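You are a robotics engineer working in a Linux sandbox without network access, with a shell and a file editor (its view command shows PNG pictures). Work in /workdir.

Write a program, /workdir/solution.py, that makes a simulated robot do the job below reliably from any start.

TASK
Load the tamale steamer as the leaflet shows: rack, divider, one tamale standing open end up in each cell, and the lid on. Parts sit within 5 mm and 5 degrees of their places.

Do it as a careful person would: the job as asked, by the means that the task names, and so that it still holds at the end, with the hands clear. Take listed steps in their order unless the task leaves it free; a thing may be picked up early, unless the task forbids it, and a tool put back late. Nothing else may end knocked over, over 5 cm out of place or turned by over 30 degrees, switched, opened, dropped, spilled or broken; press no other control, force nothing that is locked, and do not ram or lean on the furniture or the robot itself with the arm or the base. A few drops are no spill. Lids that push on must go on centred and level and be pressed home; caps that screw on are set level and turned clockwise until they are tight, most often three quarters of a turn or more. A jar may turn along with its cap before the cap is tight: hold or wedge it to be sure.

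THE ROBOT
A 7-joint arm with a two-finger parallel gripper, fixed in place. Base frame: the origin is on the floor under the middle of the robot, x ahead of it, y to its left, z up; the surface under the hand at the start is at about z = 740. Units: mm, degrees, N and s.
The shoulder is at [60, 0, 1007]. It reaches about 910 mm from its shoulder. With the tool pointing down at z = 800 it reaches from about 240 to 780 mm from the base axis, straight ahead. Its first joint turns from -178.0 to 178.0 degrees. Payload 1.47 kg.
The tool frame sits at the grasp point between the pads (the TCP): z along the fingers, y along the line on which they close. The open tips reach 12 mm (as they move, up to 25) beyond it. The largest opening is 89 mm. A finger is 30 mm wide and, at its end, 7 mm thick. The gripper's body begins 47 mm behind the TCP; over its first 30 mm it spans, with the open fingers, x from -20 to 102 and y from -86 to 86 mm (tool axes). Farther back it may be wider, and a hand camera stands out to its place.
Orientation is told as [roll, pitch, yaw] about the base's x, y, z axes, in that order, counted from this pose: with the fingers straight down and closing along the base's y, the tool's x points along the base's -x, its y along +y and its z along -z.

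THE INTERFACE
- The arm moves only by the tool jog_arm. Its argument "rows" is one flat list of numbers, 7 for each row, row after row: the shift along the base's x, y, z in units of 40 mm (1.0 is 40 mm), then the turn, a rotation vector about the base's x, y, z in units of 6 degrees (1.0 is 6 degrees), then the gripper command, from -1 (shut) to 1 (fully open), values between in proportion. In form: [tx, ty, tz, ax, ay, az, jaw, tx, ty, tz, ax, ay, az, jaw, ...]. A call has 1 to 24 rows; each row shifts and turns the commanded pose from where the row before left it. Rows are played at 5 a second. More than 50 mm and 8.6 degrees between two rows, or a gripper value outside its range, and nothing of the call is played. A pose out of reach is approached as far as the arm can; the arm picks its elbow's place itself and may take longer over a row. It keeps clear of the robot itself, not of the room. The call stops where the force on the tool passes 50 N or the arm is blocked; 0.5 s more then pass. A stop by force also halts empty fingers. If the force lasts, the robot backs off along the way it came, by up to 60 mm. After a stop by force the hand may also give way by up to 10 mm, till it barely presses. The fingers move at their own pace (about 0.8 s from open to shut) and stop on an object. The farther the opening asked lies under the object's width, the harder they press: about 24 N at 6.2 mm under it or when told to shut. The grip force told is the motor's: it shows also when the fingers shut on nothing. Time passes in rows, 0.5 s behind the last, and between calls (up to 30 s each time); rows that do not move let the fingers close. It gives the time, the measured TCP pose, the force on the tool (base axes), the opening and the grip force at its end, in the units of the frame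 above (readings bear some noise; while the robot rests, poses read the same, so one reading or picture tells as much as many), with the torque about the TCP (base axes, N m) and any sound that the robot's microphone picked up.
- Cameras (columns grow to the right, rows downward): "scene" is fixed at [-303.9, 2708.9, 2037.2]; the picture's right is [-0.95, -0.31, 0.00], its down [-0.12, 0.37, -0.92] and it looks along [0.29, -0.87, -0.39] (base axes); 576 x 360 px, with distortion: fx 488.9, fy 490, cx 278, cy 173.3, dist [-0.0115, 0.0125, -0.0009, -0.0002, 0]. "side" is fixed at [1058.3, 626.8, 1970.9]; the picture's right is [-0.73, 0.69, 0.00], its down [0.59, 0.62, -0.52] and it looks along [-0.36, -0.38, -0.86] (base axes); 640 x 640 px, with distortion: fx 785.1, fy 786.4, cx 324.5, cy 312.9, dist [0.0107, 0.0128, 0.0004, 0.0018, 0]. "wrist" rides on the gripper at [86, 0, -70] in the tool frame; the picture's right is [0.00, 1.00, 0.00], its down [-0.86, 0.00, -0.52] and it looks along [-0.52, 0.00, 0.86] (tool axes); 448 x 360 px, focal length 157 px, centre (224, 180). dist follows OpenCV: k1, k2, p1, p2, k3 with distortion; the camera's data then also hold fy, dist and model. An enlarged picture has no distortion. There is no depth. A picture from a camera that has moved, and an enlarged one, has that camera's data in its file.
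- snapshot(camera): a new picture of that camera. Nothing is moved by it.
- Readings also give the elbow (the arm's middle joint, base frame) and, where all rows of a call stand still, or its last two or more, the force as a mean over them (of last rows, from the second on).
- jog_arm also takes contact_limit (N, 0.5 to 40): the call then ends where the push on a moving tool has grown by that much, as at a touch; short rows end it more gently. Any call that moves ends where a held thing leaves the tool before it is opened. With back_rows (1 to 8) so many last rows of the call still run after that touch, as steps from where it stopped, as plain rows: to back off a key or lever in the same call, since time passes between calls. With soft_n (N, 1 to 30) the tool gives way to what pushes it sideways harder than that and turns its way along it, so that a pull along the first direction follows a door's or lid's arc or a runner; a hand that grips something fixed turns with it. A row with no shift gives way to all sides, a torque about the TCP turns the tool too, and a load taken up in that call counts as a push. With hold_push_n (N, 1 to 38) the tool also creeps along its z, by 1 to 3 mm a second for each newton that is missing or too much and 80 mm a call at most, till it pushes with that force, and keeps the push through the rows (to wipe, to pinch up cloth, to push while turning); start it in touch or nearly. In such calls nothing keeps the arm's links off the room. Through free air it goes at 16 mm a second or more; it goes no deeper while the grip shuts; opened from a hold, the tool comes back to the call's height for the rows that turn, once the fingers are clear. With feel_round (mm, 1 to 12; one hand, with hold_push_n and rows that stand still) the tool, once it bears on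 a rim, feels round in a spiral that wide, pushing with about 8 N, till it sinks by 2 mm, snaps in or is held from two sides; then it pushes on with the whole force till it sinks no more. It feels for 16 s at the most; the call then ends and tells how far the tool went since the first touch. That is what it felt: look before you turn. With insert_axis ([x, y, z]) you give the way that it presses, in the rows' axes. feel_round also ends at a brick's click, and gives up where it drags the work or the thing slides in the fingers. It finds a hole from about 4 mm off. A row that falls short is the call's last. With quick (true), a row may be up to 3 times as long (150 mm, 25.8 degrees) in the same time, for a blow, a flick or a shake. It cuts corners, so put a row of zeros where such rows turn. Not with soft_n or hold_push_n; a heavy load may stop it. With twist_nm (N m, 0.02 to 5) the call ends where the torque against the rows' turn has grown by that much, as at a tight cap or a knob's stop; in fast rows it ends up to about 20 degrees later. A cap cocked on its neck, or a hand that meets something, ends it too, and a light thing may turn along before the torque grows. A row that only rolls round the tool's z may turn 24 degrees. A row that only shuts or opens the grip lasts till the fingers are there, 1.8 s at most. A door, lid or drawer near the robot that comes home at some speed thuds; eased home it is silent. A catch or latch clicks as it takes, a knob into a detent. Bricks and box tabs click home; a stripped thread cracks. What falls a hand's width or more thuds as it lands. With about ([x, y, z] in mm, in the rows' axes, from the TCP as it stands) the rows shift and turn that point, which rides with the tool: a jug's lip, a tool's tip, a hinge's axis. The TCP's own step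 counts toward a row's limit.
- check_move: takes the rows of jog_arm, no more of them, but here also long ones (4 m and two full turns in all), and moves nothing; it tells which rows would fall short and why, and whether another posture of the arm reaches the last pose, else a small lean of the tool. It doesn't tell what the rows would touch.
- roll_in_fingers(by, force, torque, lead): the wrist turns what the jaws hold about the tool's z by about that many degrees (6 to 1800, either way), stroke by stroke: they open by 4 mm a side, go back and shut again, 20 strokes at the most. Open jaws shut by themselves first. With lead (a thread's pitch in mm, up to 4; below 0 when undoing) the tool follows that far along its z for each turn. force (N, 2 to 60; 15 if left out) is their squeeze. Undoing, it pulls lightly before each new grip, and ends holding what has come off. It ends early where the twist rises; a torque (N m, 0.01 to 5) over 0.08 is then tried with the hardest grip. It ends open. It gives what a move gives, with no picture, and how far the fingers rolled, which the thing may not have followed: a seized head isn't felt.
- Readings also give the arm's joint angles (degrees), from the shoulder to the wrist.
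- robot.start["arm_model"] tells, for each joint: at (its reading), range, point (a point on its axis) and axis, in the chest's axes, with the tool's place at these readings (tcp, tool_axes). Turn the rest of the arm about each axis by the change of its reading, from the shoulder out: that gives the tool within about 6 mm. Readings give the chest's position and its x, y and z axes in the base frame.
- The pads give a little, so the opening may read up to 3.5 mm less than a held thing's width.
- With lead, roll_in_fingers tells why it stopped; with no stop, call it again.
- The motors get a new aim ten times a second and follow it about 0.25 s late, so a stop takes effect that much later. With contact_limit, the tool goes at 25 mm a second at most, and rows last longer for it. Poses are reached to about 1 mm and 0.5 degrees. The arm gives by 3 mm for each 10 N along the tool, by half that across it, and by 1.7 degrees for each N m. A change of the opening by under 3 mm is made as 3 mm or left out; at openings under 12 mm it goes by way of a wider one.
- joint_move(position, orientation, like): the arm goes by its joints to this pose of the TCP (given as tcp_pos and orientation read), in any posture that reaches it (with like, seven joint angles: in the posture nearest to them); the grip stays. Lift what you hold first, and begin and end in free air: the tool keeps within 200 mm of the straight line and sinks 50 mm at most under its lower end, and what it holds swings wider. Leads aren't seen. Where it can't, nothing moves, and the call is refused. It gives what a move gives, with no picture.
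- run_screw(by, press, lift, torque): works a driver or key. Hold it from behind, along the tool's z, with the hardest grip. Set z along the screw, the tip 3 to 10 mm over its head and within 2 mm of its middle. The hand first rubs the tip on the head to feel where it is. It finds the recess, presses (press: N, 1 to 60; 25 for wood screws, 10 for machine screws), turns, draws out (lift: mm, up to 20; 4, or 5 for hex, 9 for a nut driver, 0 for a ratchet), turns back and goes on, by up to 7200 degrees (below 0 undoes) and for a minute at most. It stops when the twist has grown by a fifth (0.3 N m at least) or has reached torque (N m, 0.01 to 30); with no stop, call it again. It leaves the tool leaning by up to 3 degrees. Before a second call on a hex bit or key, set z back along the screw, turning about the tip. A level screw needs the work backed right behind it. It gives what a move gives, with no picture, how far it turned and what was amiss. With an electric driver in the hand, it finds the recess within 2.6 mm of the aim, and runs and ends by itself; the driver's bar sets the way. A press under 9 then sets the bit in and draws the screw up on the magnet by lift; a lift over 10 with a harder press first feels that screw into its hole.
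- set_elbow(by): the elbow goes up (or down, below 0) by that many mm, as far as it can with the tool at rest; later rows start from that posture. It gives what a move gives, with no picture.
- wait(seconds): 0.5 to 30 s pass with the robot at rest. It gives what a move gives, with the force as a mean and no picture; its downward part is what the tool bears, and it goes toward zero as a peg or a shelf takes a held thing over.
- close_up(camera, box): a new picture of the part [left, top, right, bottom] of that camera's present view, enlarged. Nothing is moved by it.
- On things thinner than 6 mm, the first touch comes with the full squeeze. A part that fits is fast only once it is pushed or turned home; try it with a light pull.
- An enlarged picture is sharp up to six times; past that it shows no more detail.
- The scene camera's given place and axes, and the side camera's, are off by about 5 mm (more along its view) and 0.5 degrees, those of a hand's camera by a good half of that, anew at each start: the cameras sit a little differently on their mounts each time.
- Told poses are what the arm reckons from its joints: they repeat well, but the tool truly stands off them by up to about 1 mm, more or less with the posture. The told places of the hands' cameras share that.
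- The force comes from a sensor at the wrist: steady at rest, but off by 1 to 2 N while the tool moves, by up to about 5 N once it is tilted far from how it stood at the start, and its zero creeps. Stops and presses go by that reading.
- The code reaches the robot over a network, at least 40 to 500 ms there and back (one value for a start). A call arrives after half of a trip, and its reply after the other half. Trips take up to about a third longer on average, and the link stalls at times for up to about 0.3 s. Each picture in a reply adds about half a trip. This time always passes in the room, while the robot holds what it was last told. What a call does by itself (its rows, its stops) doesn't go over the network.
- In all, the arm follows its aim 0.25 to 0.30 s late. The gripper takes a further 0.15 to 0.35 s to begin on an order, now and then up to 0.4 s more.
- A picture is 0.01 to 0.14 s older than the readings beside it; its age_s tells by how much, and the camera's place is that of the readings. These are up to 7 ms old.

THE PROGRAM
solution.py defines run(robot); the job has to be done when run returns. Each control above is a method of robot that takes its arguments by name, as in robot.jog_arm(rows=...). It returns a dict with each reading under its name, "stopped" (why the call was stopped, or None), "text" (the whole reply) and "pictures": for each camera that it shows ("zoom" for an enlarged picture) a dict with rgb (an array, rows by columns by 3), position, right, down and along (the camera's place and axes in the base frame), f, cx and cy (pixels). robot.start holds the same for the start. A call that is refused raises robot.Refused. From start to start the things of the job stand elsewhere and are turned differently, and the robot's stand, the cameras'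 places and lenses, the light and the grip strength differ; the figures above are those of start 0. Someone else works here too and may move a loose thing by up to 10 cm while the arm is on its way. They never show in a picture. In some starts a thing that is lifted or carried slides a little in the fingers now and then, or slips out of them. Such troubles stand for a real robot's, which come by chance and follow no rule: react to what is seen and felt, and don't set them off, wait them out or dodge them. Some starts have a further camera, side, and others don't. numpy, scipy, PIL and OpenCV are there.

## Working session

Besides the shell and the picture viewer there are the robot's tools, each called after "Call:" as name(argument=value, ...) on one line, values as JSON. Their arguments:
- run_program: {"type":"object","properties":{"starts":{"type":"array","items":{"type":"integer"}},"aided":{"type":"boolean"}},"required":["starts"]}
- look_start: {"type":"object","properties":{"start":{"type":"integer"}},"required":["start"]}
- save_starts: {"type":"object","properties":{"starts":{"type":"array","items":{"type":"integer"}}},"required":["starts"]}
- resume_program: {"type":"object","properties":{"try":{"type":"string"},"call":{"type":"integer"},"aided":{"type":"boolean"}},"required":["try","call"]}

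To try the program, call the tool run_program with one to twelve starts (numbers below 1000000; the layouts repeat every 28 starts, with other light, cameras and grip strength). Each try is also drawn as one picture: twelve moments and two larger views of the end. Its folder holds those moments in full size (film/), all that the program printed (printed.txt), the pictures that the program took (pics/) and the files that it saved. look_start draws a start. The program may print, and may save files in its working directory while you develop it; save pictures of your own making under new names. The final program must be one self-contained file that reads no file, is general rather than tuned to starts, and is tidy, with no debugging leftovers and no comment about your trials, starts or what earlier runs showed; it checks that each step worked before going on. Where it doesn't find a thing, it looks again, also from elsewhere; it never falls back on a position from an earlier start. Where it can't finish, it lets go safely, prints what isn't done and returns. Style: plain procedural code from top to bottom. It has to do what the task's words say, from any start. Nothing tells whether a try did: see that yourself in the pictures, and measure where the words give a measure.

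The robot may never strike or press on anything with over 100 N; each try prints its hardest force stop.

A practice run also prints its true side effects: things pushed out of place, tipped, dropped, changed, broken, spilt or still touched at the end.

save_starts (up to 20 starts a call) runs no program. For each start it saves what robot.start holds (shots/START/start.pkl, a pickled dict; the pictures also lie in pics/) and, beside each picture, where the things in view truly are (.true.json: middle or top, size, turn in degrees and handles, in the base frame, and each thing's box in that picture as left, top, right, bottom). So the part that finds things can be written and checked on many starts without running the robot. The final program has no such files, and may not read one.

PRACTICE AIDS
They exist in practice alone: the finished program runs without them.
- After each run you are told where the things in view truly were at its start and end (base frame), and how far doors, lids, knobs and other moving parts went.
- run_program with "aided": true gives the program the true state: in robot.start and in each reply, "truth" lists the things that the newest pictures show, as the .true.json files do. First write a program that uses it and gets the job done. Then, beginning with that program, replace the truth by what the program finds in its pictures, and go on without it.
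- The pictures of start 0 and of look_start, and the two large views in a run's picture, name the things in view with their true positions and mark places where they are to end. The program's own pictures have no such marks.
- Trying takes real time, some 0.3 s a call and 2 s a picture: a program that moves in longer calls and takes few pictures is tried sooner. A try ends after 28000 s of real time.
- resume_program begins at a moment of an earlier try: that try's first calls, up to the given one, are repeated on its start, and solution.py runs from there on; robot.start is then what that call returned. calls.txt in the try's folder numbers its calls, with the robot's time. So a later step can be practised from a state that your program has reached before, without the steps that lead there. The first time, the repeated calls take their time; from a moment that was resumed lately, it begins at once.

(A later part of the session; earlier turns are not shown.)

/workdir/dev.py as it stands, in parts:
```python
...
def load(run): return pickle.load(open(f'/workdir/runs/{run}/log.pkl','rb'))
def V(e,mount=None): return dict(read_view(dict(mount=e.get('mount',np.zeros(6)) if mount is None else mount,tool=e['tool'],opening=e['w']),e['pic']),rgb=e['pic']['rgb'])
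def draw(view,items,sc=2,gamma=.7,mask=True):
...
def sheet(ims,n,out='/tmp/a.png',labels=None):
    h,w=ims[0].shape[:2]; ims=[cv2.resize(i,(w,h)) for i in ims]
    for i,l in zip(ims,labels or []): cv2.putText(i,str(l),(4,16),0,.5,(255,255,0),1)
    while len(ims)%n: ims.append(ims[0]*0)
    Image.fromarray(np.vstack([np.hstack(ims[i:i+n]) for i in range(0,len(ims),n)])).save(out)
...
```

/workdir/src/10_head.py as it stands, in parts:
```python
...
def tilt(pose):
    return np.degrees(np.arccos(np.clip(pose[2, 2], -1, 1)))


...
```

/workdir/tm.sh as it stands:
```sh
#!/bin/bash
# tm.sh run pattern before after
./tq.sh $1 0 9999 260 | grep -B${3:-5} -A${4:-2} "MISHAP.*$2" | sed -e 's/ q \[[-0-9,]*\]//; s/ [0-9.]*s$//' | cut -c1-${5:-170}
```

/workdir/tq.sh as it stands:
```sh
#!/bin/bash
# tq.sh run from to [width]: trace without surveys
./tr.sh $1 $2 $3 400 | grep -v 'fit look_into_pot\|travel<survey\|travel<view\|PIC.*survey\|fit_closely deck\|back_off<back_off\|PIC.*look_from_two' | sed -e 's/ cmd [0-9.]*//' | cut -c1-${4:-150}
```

```bash
cd /workdir && ./tm.sh 027_start57 "lid is not where" 5 0 170 | grep -v TRUE | head -12; grep "fit fit_closely lid" runs/027_start64/trace.txt | grep -v "q 0.[23]" | cut -c1-130 | head -6; ./tm.sh 027_start69 "lid is not where" 4 0 170 | grep -v TRUE | head -10; grep -B3 "MISHAP a place" runs/027_start68/trace.txt | head -4 | cut -c1-150; cat > /tmp/t.py <<'EOF'
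exec(open('/workdir/dev.py').read())
ims=[];lab=[]
for run in ('027_start57','027_start64','027_start69'):
    L=load(run); i=[i for i,e in enumerate(L) if e['tag'].startswith('inspect<move') and e['fits'] and e['fits'][0][1]=='lid' and tilt(e['fits'][0][2])>90][0]; e=L[i]
    ims.append(draw(V(e),[(f[1],f[2]) for f in e['fits'] if f[1]=='lid'][:1],sc=1,mask=False)); lab.append(f'{run} {i}')
sheet(ims,3,labels=lab)
EOF
python3 /tmp/t.py
```

```text
183 362.3 travel<move [606.7,-81.2,1013.9] [-39.2,33.6,172.2] F [0.6,0.6,0.1] w 88.8 0.1 
184 364.1 travel<move [575.1,-192.6,959.8] [-58.1,16.3,120.5] F [-0.3,0.7,0.1] w 88.8 0.0 
185 365.7 travel<move [453.7,-285.5,869.1] [-54.1,-8.6,74.8] F [-1.4,0.7,0.3] w 88.8 0.0 
186 PIC 39 inspect<move
    fit fit_closely lid q 0.45 [611.5,-317.2,787.0] err [21.7,1.1,-6.6] yaw 0.0 tilt 154.3/153
MISHAP the lid is not where it should be
--
211 428.5 travel<move [579.2,-116.4,989.4] [-35.4,26.5,175.8] F [0.5,0.3,0.4] w 88.8 0.1 
212 430.1 travel<move [547.8,-217.6,940.2] [-53.6,12.6,127.8] F [-0.3,0.3,0.2] w 88.8 0.0 
213 432.4 travel<move [449.7,-312.0,868.9] [-54.7,-10.7,83.5] F [-1.0,0.5,0.4] w 88.8 0.0 
214 PIC 45 inspect<move
    fit fit_closely lid q 0.52 [607.7,-312.9,789.7] err [17.8,5.4,-3.9] yaw -0.0 tilt 154.3/153
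    fit fit_closely lid q 0.75 [540.0, -411.1, 741.2] err [-0.0, -1.1, 1.2] yaw 0.0 tilt 0.1/0 0.0s
    fit fit_closely lid q 0.68 [539.7, -410.8, 742.2] err [-0.3, -0.8, 2.2] yaw 0.0 tilt 0.2/0 0.0s
    fit fit_closely lid q 0.77 [587.7, -258.9, 792.7] err [1.7, -0.9, 0.2] yaw -0.0 tilt 179.0/180 0.0s
    fit fit_closely lid q 0.79 [608.7, -265.3, 791.9] err [22.7, -13.4, -1.7] yaw 0.0 tilt 153.6/153 0.0s
    fit fit_closely lid q 0.65 [607.5, -263.4, 792.8] err [21.4, -11.5, -0.8] yaw -0.0 tilt 153.2/153 0.0s
    fit fit_closely lid q 0.10 [552.0, -244.0, 802.4] err [-1.1, 48.2, 8.8] yaw 0.0 tilt 40.2/153 0.0s
136 234.5 travel<move [559.7,-113.5,980.9] [-23.7,13.8,-151.6] F [-0.5,0.5,0.5] w 88.4 0.1 
137 236.0 travel<move [557.9,-293.0,880.8] [-52.7,4.6,151.2] F [-1.1,0.4,0.4] w 88.4 0.0 
138 PIC 30 inspect<move
    fit fit_closely lid q 0.49 [637.6,-167.0,795.0] err [-8.0,11.2,1.4] yaw 0.0 tilt 154.3/153
MISHAP the lid is not where it should be
--
185 339.5 travel<move [482.3,-299.9,959.7] [-30.0,-12.8,107.4] F [-0.4,0.0,0.2] w 42.0 0.0 
186 340.5 travel<move [483.2,-312.8,917.3] [-28.0,-14.1,105.0] F [-1.2,-0.3,-0.5] w 42.0 0.1 
187 PIC 37 inspect<move
    fit fit_closely lid q 0.24 [542.6,-259.3,800.9] err [-3.4,-21.3,60.9] yaw 0.0 tilt 41.3/0
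TRUE tamale 6 [189.0, 37.6, 90.0]
    plan lid None 0.7s
136 281.4 set_opening<tip_lid<fit_part [501.7, -88.8, 1088.0] [0.2, 0.2, -110.4] F [0.0, 0.1, -0.5] w 0.0 17.0 cmd 0.0 q [-12, -6, 0, 103, 0, 82, -81]
MISHAP a place is out of the arm's reach
```

View /tmp/a.png

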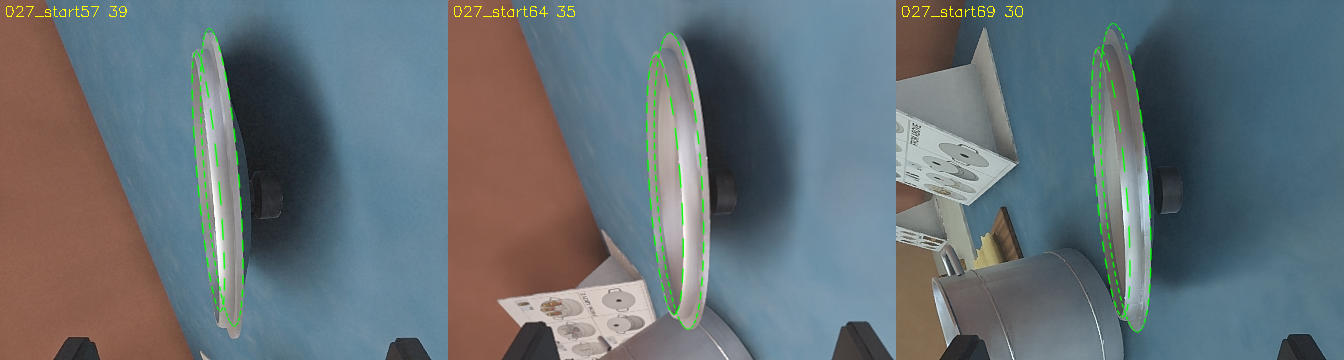

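```bash
cd /workdir && grep -B22 "lid q 0.10 \[552" runs/027_start64/trace.txt | grep -v PIC | sed -e 's/ q \[.*\]//; s/, /,/g' | cut -c1-170;  grep -B16 "lid q 0.24 \[542.6" runs/027_start69/trace.txt | grep -v PIC | sed -e 's/ q \[.*\]//; s/, /,/g' | cut -c1-170 | head -14
```

```text
168 330.5 set_opening<take_hold<pick_up [522.3,-297.6,823.7] [-56.0,-15.8,106.1] F [-0.1,-0.6,-0.6] w 13.7 23.1 cmd 0.0 
169 332.9 jog<pick_up<move [521.8,-297.7,934.5] [-56.0,-15.8,106.1] F [0.0,-0.2,-1.7] w 13.7 22.9 cmd 0.0 
170 334.4 travel<put_down<move [530.0,-300.6,939.3] [-50.9,-44.5,96.6] F [0.0,-0.3,-2.3] w 13.7 22.7 cmd 0.0 
171 336.0 travel<put_down<move [526.0,-304.7,942.7] [-15.7,-68.0,61.8] F [-0.2,-0.4,-2.0] w 13.7 23.0 cmd 0.0 
172 337.5 travel<put_down<move [509.8,-309.4,945.0] [57.8,-61.3,-8.0] F [0.0,-0.9,-2.3] w 13.7 22.7 cmd 0.0 
173 339.0 travel<put_down<move [481.4,-315.4,945.8] [79.1,-33.9,-22.8] F [0.5,-1.0,-2.3] w 13.7 23.0 cmd 0.0 
174 343.9 jog<lower<put_down [481.8,-315.6,843.1] [79.1,-34.0,-22.8] F [0.3,-0.5,-1.9] w 13.7 22.9 cmd 0.0 
175 346.5 jog<lower<put_down [482.1,-315.8,836.4] [80.1,-33.8,-23.4] F [0.1,-0.5,-1.0] w 13.7 22.9 cmd 0.0 stopped in row 9: the force on the tool changed by as much a
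176 348.5 set_opening<let_go<put_down [482.1,-315.1,835.9] [79.6,-33.7,-23.1] F [-0.2,-0.6,-1.0] w 42.0 0.3 cmd 42.0 
177 350.5 jog<let_go<put_down [536.8,-363.1,887.5] [78.9,-33.5,-22.8] F [-0.1,-0.8,-1.0] w 42.0 0.2 cmd 42.0 
    plan lid ([537.0,-244.0,740.0],'tilt',0,'lean',15) 2.7s
178 354.5 travel<move<fit_part [531.8,-359.0,993.8] [73.7,-40.7,-16.1] F [0.7,-0.6,-1.5] w 41.5 0.0 cmd 42.0 
179 356.1 travel<move<fit_part [540.3,-329.3,958.9] [42.8,-53.3,16.9] F [0.0,-0.3,-0.5] w 41.5 0.1 cmd 42.0 
180 357.6 travel<move<fit_part [532.3,-306.4,931.1] [4.1,-49.1,65.1] F [0.4,-0.4,-0.3] w 41.5 0.1 cmd 42.0 
181 359.1 travel<move<fit_part [515.3,-292.0,914.4] [-13.5,-32.1,101.4] F [0.2,-0.4,-0.6] w 41.5 0.1 cmd 42.0 
182 360.5 travel<move<fit_part [497.8,-284.1,909.7] [-14.7,-14.1,132.5] F [0.2,-0.1,-0.5] w 41.5 0.0 cmd 42.0 
183 362.0 travel<move<fit_part [486.0,-276.7,914.8] [-5.9,-2.2,166.3] F [0.4,0.0,-0.5] w 41.5 0.2 cmd 42.0 
184 363.5 travel<move<fit_part [481.1,-262.2,926.6] [6.2,-1.4,-156.6] F [-0.1,-0.2,-0.2] w 41.5 0.1 cmd 42.0 
185 364.9 travel<move<fit_part [482.6,-235.4,939.9] [13.8,-11.6,-117.9] F [-0.6,-0.3,-0.9] w 41.5 0.0 cmd 42.0 
186 366.4 travel<move<fit_part [486.2,-191.7,951.3] [10.7,-25.5,-77.5] F [-0.1,-0.2,-0.5] w 41.5 0.1 cmd 42.0 
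187 367.4 travel<move<fit_part [497.2,-186.2,920.9] [10.3,-23.8,-75.9] F [-0.4,-0.3,-0.6] w 41.5 0.1 cmd 42.0 
    fit fit_closely lid q 0.10 [552.0,-244.0,802.4] err [-1.1,48.2,8.8] yaw 0.0 tilt 40.2/153 0.0s
173 313.4 travel<put_down<move [454.9,-130.8,1097.6] [-4.2,-14.7,161.6] F [-1.9,0.1,-1.7] w 13.7 27.6 cmd 0.0 
174 314.8 travel<put_down<move [433.8,-171.2,1139.6] [29.2,-10.5,144.7] F [-0.3,0.0,-1.7] w 14.1 28.0 cmd 0.0 
175 316.2 travel<put_down<move [433.5,-191.1,1233.2] [52.6,15.5,134.1] F [-0.5,0.1,-1.8] w 14.1 27.9 cmd 0.0 
176 317.3 travel<put_down<move [519.3,-195.8,1117.0] [58.9,8.7,143.0] F [-0.1,-0.5,-1.8] w 14.1 28.1 cmd 0.0 
177 318.5 travel<put_down<move [571.0,-195.1,977.5] [61.7,0.1,149.8] F [-0.1,0.4,-1.5] w 14.1 27.6 cmd 0.0 
178 323.3 jog<lower<put_down [570.9,-194.5,874.2] [61.8,0.1,149.9] F [-0.4,-0.1,-1.2] w 14.1 27.9 cmd 0.0 
179 325.5 jog<lower<put_down [571.1,-194.1,869.5] [62.9,0.1,149.8] F [-0.8,-0.4,-0.3] w 13.7 27.9 cmd 0.0 stopped in row 8: the force on the tool changed by as much a
180 327.4 set_opening<let_go<put_down [571.2,-193.9,869.5] [62.2,-0.1,149.9] F [0.1,0.4,-0.6] w 42.0 0.1 cmd 42.0 
181 329.4 jog<let_go<put_down [607.6,-129.5,907.9] [61.6,-0.2,150.3] F [-0.8,0.1,-0.1] w 42.0 0.1 cmd 42.0 
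    plan lid ([535.0,-256.0,740.0],'tilt',0,'lean',15) 4.6s
182 335.3 travel<move<fit_part [587.6,-130.9,1010.6] [59.8,4.8,145.7] F [-0.5,0.2,-0.3] w 42.0 0.0 cmd 42.0 
183 336.7 travel<move<fit_part [531.2,-181.0,940.3] [29.9,-12.8,136.8] F [-0.5,-0.3,-0.2] w 42.0 0.1 cmd 42.0 
184 338.1 travel<move<fit_part [507.7,-213.3,929.5] [-2.6,-16.9,127.5] F [-0.9,0.0,-0.6] w 42.0 0.0 cmd 42.0 
185 339.5 travel<move<fit_part [482.3,-299.9,959.7] [-30.0,-12.8,107.4] F [-0.4,0.0,0.2] w 42.0 0.0 cmd 42.0 
```

```bash
cd /workdir; wc -l src/*.py; cat src/10_head.py src/20_arm.py
```

```text
  149 src/10_head.py
  231 src/20_arm.py
  123 src/30_shapes.py
  178 src/40_vision.py
  403 src/50_finding.py
  389 src/60_job.py
  165 src/dev_aided.py
   11 src/dev_drop.py
   73 src/dev_tail.py
 1722 total
"""Loads the tamale steamer: rack, divider, seven upright tamales, lid.

Only the wrist camera is used. Things are found by fitting their outlines to the edges in its
pictures. A tamale is first stood up on the board, then taken from above and lowered into its cell.
Poses are 4 x 4 matrices in the base frame; lengths are in mm and angles in degrees.
"""
import warnings

import cv2
import numpy as np
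from numpy.linalg import inv
from scipy.optimize import least_squares
from scipy.spatial import ConvexHull
from scipy.spatial.transform import Rotation

warnings.filterwarnings("ignore", "Gimbal lock")

# Sizes of the things; heights count from each thing's own foot.
TABLE_Z = 740.0
POT_RADIUS, POT_BORE, POT_HEIGHT, POT_FLOOR = 96.6, 92.6, 158.0, 4.0
HANDLE_REACH, HANDLE_HEIGHT, HANDLE_RADIUS = 124.0, 139.5, 4.5
RACK_RADIUS, RACK_DECK, RACK_HEIGHT, POST_RADIUS = 90.2, 26.0, 148.0, 7.0
DECK_THICKNESS, RACK_HOLE_RADIUS, RACK_HOLE_RINGS = 3.0, 2.9, ((21.6, 8), (39.6, 14), (57.6, 20), (75.6, 26))
LEG_RING, LEG_RADIUS = 73.3, 4.6
VANE_RADIUS, VANE_HEIGHT, VANE_HALF = 88.7, 65.5, 1.0
TUBE_RADIUS, TUBE_BORE, TUBE_HEIGHT = 12.2, 8.0, 112.3
LID_RADIUS, LID_EDGE, LID_HEIGHT, LIP_RADIUS, LIP_DEPTH = 99.0, 9.6, 53.0, 88.0, 8.0
KNOB_RADIUS, KNOB_EDGE = 16.8, 49.5
TAMALE_WIDTH, TAMALE_THICKNESS, TAMALE_LENGTH = 47.0, 33.0, 114.0
BOARD_HALF_X, BOARD_HALF_Y, BOARD_HEIGHT = 155.0, 160.0, 12.0
LEAFLET_HALF_WIDTH, LEAFLET_DEPTH, LEAFLET_HEIGHT = 212.0, 148.0, 265.0

# A tamale's husk and tie as ovals (z, half width, half thickness, y), and its frayed rim.
HUSK_SECTIONS = ((-55.3, 19.8, 12.3, -2.8), (-48.2, 22.6, 16.2, -1.3), (-30.0, 23.9, 17.2, -1.0),
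                 (0.0, 24.0, 17.0, -0.7), (25.0, 23.1, 14.6, -0.5), (50.0, 20.0, 13.0, 0.0))
TIE, TIE_HALF = (-12.9, 25.4, 18.1, -0.6), 2.0
RIM_HALF_WIDTHS = (19.6, 18.4, 17.2, 19.7, 19.2, 19.7, 20.1, 18.7, 17.8, 18.5, 17.5, 20.4, 20.5, 20.8, 20.9, 19.7, 19.2, 21.2,
                   21.1, 22.0, 21.7, 19.4, 19.7, 17.4, 19.8, 19.9, 19.8, 20.0, 18.8, 17.2, 18.2, 18.3, 19.3, 20.6, 19.9)
RIM_HEIGHTS = (58.9, 55.2, 52.1, 56.0, 58.7, 57.4, 54.3, 52.4, 53.3, 55.8, 58.3, 58.5, 55.6, 52.7, 52.2, 56.7, 58.7, 52.0,
               53.0, 58.7, 56.4, 52.1, 52.6, 56.3, 58.1, 58.3, 55.5, 53.4, 52.2, 54.4, 57.6, 58.8, 56.3, 52.4, 54.6)

CELLS = 7
CELL_ANGLE = 360.0 / CELLS
CELL_RADIUS = 64.0

# Where the steel parts are held: the height of the pads on the post, tube or knob, and its width.
HOLDS = {"rack": (131, 2 * POST_RADIUS), "divider": (93, 2 * TUBE_RADIUS), "lid": (44, 2 * KNOB_RADIUS)}
# For a part that lies on its side: the height of the pads, and the hand's leans from its axis.
SIDE_HOLDS = {"rack": (88, (80, 90, 70, 60, 50)), "divider": (85, (60, 70, 50)), "lid": (44, ())}
# For a part that is taken by its edge: how many such holds it has, their width, and the tilt that it is set down in.
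EDGE_HOLDS = {"rack": (6, DECK_THICKNESS, 125.3), "divider": (CELLS, DECK_THICKNESS, 90), "lid": (12, 12.0, 40)}

APPROACH = 80.0
FULL_OPENING = 88.8
SHOULDER = np.array([60.0, 0.0, 0.0])


class Mishap(Exception):
    """A step went wrong; a fresh look may mend it."""


# ---------------------------------------------------------------- poses

def shift(x, y, z):
    pose = np.eye(4)
    pose[:3, 3] = x, y, z
    return pose


def turn(axis, degrees):
    pose = np.eye(4)
    pose[:3, :3] = Rotation.from_euler(axis, degrees, degrees=True).as_matrix()
    return pose


def upright(x, y, z, yaw):
    return shift(x, y, z) @ turn("z", yaw)


def hand_down(yaw=0.0, lean=0.0):
    """Fingers down, the camera's side towards yaw; a positive lean raises the camera."""
    return turn("z", yaw) @ turn("y", -lean) @ np.diag([1.0, -1.0, -1.0, 1.0])


def lying(x, y, z, yaw, pitch=0.0, roll=0.0):
    """A tamale on its side with its open end towards yaw."""
    return upright(x, y, z, yaw) @ turn("y", 90 - pitch) @ turn("z", roll - 90)


def turned(pose, angles, axis="z"):
    return [pose @ turn(axis, angle) for angle in angles]


def raised(pose, height):
    return shift(0, 0, height) @ pose


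def apply(pose, points):
    """Points (n x 3) carried by one pose or by a stack of poses."""
    return points @ np.swapaxes(pose[..., :3, :3], -1, -2) + pose[..., None, :3, 3]


def heading(vector):
    return np.degrees(np.arctan2(vector[1], vector[0]))


def tilt(pose):
    return np.degrees(np.arccos(np.clip(pose[2, 2], -1, 1)))


def wrap(angle, period=360.0):
    return (angle + period / 2) % period - period / 2


def bearing(pose):
    """The direction of a pose from the shoulder."""
    return heading(pose[:3, 3] - SHOULDER)


def apart(pose, other):
    """Level distance between two poses."""
    return np.linalg.norm(pose[:2, 3] - other[:2, 3])


def mismatch(pose, other):
    """Distance and angle between two poses."""
    return (np.linalg.norm(pose[:3, 3] - other[:3, 3]),
            np.degrees(Rotation.from_matrix(pose[:3, :3] @ other[:3, :3].T).magnitude()))


def nudge(pose, step):
    """The pose shifted and turned along and about its own axes."""
    change = shift(*step[:3])
    change[:3, :3] = Rotation.from_rotvec(step[3:], degrees=True).as_matrix()
    return pose @ change


def circle(radius, z, count):
    angles = np.arange(count) * 2 * np.pi / count
    return np.column_stack([radius * np.cos(angles), radius * np.sin(angles), np.full(count, float(z))])


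def grid(reach, step, axes=((1, 0, 0), (0, 1, 0))):
    """Offsets that fill a disc in the plane of two axes."""
    steps = np.arange(-(reach // step), reach // step + 1) * step
    pairs = np.stack(np.meshgrid(steps, steps), -1).reshape(-1, 2)
    return pairs[np.hypot(*pairs.T) <= reach] @ np.array(axes, float)


# ---------------------------------------------------------------- the arm's kinematics

def read_arm_model(start):
    model = start["arm_model"]
    chest = np.eye(4)
    chest[:3, :3] = np.transpose(start["chest axes"])
    chest[:3, 3] = start["chest position"]
    axes = np.array(model["axis"]) @ chest[:3, :3].T
    tool = np.eye(4)
    tool[:3, :3] = Rotation.from_matrix(np.transpose(model["tool_axes"])).as_matrix()
    tool[:3, 3] = model["tcp"]
    return {"at": np.array(model["at"]), "range": np.array(model["range"]), "tool": chest @ tool,
            "points": apply(chest, np.array(model["point"])),
            "axes": axes / np.linalg.norm(axes, axis=1, keepdims=True)}


def forward(arm, joints):
    """Tool poses, and a point and the direction of each joint's axis, for n x 7 joint angles."""
    chain = np.tile(np.eye(4), (len(joints), 1, 1))
    points, axes = [], []
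    for point, axis, angle in zip(arm["points"], arm["axes"], np.radians(joints - arm["at"]).T):
        points.append(chain[:, :3, :3] @ point + chain[:, :3, 3])
        axes.append(chain[:, :3, :3] @ axis)
        link = np.tile(np.eye(4), (len(joints), 1, 1))
        link[:, :3, :3] = Rotation.from_rotvec(angle[:, None] * axis).as_matrix()
        link[:, :3, 3] = point - link[:, :3, :3] @ point
        chain = chain @ link
    return chain @ arm["tool"], np.stack(points, 1), np.stack(axes, 1)


def inverse(arm, poses):
    """Joint angles for a stack of tool poses, and which of the poses are in easy reach.

    The elbow stays up and the wrist is bent so that its bulk lies above the tool's axis.
    """
    poses = np.array(poses)
    wrist = poses[:, :3, 3] - 250 * poses[:, :3, 2] - arm["points"][0]
    joints = np.tile([0.0, 25.0, 0.0, 90.0, 0.0, 70.0, 0.0], (len(poses), 1))
    joints[:, 0] = heading(wrist.T)
    for joint, column in ((4, 2), (6, 0)):
        tools, _, axes = forward(arm, joints)
        axis, have, want = axes[:, joint], tools[:, :3, column], poses[:, :3, column]
        along = (have * axis).sum(1) * (want * axis).sum(1)
        joints[:, joint] = np.degrees(np.arctan2((np.cross(have, want) * axis).sum(1), (have * want).sum(1) - along))
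    free = [0, 1, 3, 4, 5, 6]
    for _ in range(25):
        tools, points, axes = forward(arm, joints)
        twist = Rotation.from_matrix(poses[:, :3, :3] @ np.swapaxes(tools[:, :3, :3], 1, 2)).as_rotvec()
        error = np.hstack([(poses[:, :3, 3] - tools[:, :3, 3]) / 300, twist])
        columns = np.concatenate([np.cross(axes, tools[:, None, :3, 3] - points) / 300, axes], 2)[:, free]
        step = np.linalg.solve(columns @ np.swapaxes(columns, 1, 2) + 1e-3 * np.eye(6), columns @ error[..., None])
        step = np.degrees(step[..., 0])
        joints[:, free] += step / np.maximum(1, np.abs(step).max(1, keepdims=True) / 25)
        joints = np.clip(wrap(joints), [-120, -45, 0, 36, -180, 15, -180], [120, 105, 0, 162, 180, 140, 180])
    inside = ((joints > arm["range"][:, 0] + 6) & (joints < arm["range"][:, 1] - 6)).all(1)
    return joints, inside & (np.linalg.norm(error, axis=1) < 2e-3)


# ---------------------------------------------------------------- clearance

def tip_reach(opening):
    """How far the fingertips stand out beyond the TCP."""
    return np.interp(opening, [0, 35, 47, 62, 75, FULL_OPENING], [25, 25, 23.5, 21, 17, 12])


def hand_spheres(opening):
    """Spheres (x, y, z, radius; tool frame) that cover the fingers, the gripper's body and the camera."""
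    tip, half = tip_reach(opening), opening / 2
    apex = np.interp(opening, [0, 35, 62, FULL_OPENING], [50, 62, 72, 80])
    spheres = [(0, 0, -150, 40), (0, 0, -190, 42), (0, 0, -235, 44), (-42, 0, -104, 27), (90, 0, -78, 21),
               (55, 0, -105, 10)]
    for side in (-1, 1):
        spheres += [(x, side * (half + 3.5), tip - back, 3.5) for x in (-12, 0, 12) for back in (3.5, 15, 28)]
        spheres += [(0, side * (half + 6), tip - back, 8) for back in (18, 30)]
        spheres += [(x, side * (half + 10), tip - 47, 8) for x in (-7, 7)]
        spheres += [(0, side * (apex + half + 10) / 2, tip - 63, 10), (0, side * apex, tip - 80, 10),
                    (0, side * 28, -70, 27), (0, side * 22, -110, 33), (0, side * 45, -160, 12)]
    return np.array(spheres + [(0, 0, -70, 25)], float)


def load_spheres(kind):
    """Spheres that cover a carried thing, in its own frame."""
    if kind == "tamale":
        return np.array([(x, 0, z, 16.5) for x in (-7, 7) for z in (-40, -20, 0, 20, 40)])
    radius, top = {"rack": (RACK_RADIUS, RACK_DECK), "divider": (VANE_RADIUS, VANE_HEIGHT),
                   "lid": (LID_RADIUS, LID_EDGE)}[kind]
    count = CELLS if kind == "divider" else 24
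    rings = [circle(r, z, count) for r in (radius - 5, radius / 2) for z in (5, top / 2, top - 5)]
    centres = np.vstack([*rings, circle(BLOCKS[kind][-1][3] - 5, BLOCKS[kind][-1][5] - 5, 6)])
    return np.column_stack([centres, np.full(len(centres), 5.0)])


def underside(kind, pose):
    """The height of a thing's lowest point."""
    spheres = load_spheres(kind)
    return (apply(pose, spheres[:, :3])[:, 2] - spheres[:, 3]).min()


# Blocks that cover each thing, in its own frame: x, half length, half width, rounding, bottom, top, wall.
BLOCKS = {
    "pot": [(0, 0, 0, POT_RADIUS, 0, POT_HEIGHT, POT_RADIUS - POT_BORE),
            (-112, 8, 27, 9, 130, 146, np.inf), (112, 8, 27, 9, 130, 146, np.inf)],
    "rack": [(0, 0, 0, RACK_RADIUS, 0, RACK_DECK, np.inf), (0, 0, 0, POST_RADIUS, 0, RACK_HEIGHT, np.inf)],
    "divider": [(0, 0, 0, VANE_RADIUS, 0, VANE_HEIGHT, np.inf), (0, 0, 0, TUBE_RADIUS, 0, TUBE_HEIGHT, np.inf)],
    "lid": [(0, 0, 0, LID_RADIUS, 0, 18, np.inf), (0, 0, 0, 55, 0, 27, np.inf),
            (0, 0, 0, KNOB_RADIUS, 0, LID_HEIGHT, np.inf)],
    "tamale": [(0, 7, 0, 16.5, -57, 20, np.inf), (0, 8, 0, 14.5, 20, 58, np.inf)],
    "board": [(0, BOARD_HALF_X, BOARD_HALF_Y, 0, 0, BOARD_HEIGHT, np.inf)],
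    "leaflet": [(LEAFLET_DEPTH * k / 8 + 30, 30, LEAFLET_HALF_WIDTH, 0, 0, LEAFLET_HEIGHT * (k + 1) / 8, np.inf)
                for k in range(8)]}


def kind_of(name):
    return name.split()[0]


def gap_to_things(world, centres, radii, ignore=()):
    """For each set of spheres (centres: n x m x 3), the least gap to the table and the things on it."""
    gap = centres[..., 2] - (0 if "table" in ignore else TABLE_Z)
    for name, pose in world["things"].items():
        if name in ignore:
            continue
        x, y, z = np.moveaxis(apply(inv(pose), centres), -1, 0)
        for middle, length, width, rounding, bottom, top, wall in BLOCKS[kind_of(name)]:
            along, across = np.abs(x - middle) - length, np.abs(y) - width
            side = np.hypot(np.maximum(along, 0), np.maximum(across, 0)) + np.minimum(np.maximum(along, across), 0)
            side, end = np.maximum(side - rounding, rounding - side - wall), np.maximum(z - top, bottom - z)
            outside = np.hypot(np.maximum(side, 0), np.maximum(end, 0))
            gap = np.minimum(gap, outside + np.minimum(np.maximum(side, end), 0))
    return (gap - radii).min(-1)


def clearance(world, joints, opening, load=None, ignore=()):
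    """The least gap of the arm, the hand and its load (kind, pose in the tool frame) in each posture."""
    tools, points, axes = forward(world["arm"], joints)
    spheres = hand_spheres(opening)
    if load:
        carried = load_spheres(load[0])
        spheres = np.vstack([spheres, np.column_stack([apply(load[1], carried[:, :3]), carried[:, 3]])])
    elbow, wrist = points[:, 3], points[:, 4]
    links = [wrist, wrist + 55 * axes[:, 5], wrist - 55 * axes[:, 5], wrist - 90 * axes[:, 4],
             wrist - 180 * axes[:, 4], (elbow + wrist) / 2, elbow]
    centres = np.concatenate([apply(tools, spheres[:, :3]), np.stack(links, 1)], 1)
    return gap_to_things(world, centres, np.r_[spheres[:, 3], 50, 46, 46, 60, 55, 55, 70], ignore)


def room(world, poses, opening, ignore=()):
    """The clearance at each of the tool poses; -inf where one is out of reach."""
    gaps = np.full(len(poses), -np.inf)
    if len(poses):
        joints, reached = inverse(world["arm"], poses)
        if reached.any():
            gaps[reached] = clearance(world, joints[reached], opening, ignore=ignore)
    return gaps


# ---------------------------------------------------------------- moving

def note(world, reply, aim=None):
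    """Keeps the robot's newest readings and the pose that it is told to hold. Tells whether it was stopped."""
    world["tool"] = shift(*reply["tcp_pos"]) @ turn("xyz", reply["orientation"]) @ np.diag([-1.0, 1.0, -1.0, 1.0])
    world["joints"] = np.array(reply["joint angles"])
    world["opening"], world["grip force"] = reply["grip_width"], reply["finger_force"]
    stopped = reply.get("stopped") or ""
    world["aim"] = world["tool"] if aim is None or stopped else aim
    if world["held"]:
        kind = kind_of(world["held"])
        shut = world["opening"] < world["width"] - 7 or "left the tool" in stopped
        if world["grip force"] < 1 if kind == "tamale" else shut:
            world["held"] = None
            raise Mishap(f"the {kind} slipped out of the fingers")
    return bool(stopped)


def jog(world, goal, step=30.0, **options):
    """Moves the tool straight to a pose, step mm a row. Tells whether it was stopped on the way."""
    way = goal[:3, 3] - world["aim"][:3, 3]
    twist = Rotation.from_matrix(goal[:3, :3] @ world["aim"][:3, :3].T).as_rotvec(degrees=True)
    count = int(max(1, np.ceil(np.linalg.norm(way) / step), np.ceil(np.linalg.norm(twist) / 5)))
    row = [*(way / count / 40).tolist(), *(twist / count / 6).tolist(), world["jaw"]]
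    for done in range(0, count, 24):
        if note(world, world["robot"].jog_arm(rows=row * min(24, count - done), **options), goal):
            return True
    return False


def set_opening(world, opening):
    world["jaw"] = float(np.clip(2 * opening / FULL_OPENING - 1, -1, 1))
    note(world, world["robot"].jog_arm(rows=[0, 0, 0, 0, 0, 0, world["jaw"]] * 3), world["aim"])


def subdivided(route, most):
    """The postures that follow the first of a route, with more between them where a joint turns over most degrees."""
    return np.vstack([np.linspace(a, b, 2 + int(np.abs(b - a).max() / most))[1:] for a, b in zip(route, route[1:])])


def clear_route(world, end):
    """Postures that lead to the end posture, rising on the way as far as is needed to clear everything."""
    start, load = world["joints"], world["held"] and (kind_of(world["held"]), world["grip"])
    gaps = clearance(world, np.array([start, end]), world["opening"], load)
    if gaps[1] < -8:
        raise Mishap("there is no room for the hand")
    least = min(20, gaps.min() - max(2, gaps.min() / 3))
    lifts = [(a, b) for a in range(0, 41, 5) for b in range(0, 41, 5)]
    for lift in sorted(lifts, key=lambda lift: sum(lift) + max(lift)):
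        vias = [joints + by * np.array([0, -1, 0, 0, 0, np.cos(np.radians(joints[4])), 0])
                for joints, by in zip((start, end), lift) if by]
        route = [start, *vias, end]
        if clearance(world, subdivided(route, 1.5), world["opening"], load).min() >= least:
            return subdivided(route, 30)
    raise Mishap("there is no clear way for the arm")


def travel(world, goal):
    """Takes the tool to a pose through free air: straight if it is near, else by the joints."""
    distance, angle = mismatch(goal, world["aim"])
    if distance < 25 and angle < 12:
        stopped = distance + angle > 0.3 and jog(world, goal, 8)
    else:
        (end,), (reached,) = inverse(world["arm"], [goal])
        if not reached:
            raise Mishap("a place is out of the arm's reach")
        route, stopped = clear_route(world, end), False
        for joints, pose in zip(route, [*forward(world["arm"], route)[0][:-1], goal]):
            angles = Rotation.from_matrix(pose[:3, :3] @ np.diag([-1.0, 1.0, -1.0])).as_euler("xyz", degrees=True)
            stopped = stopped or note(world, world["robot"].joint_move(
                position=pose[:3, 3].tolist(), orientation=angles.tolist(), like=joints.tolist()), pose)
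    if stopped:
        raise Mishap("the arm was stopped on its way")
```

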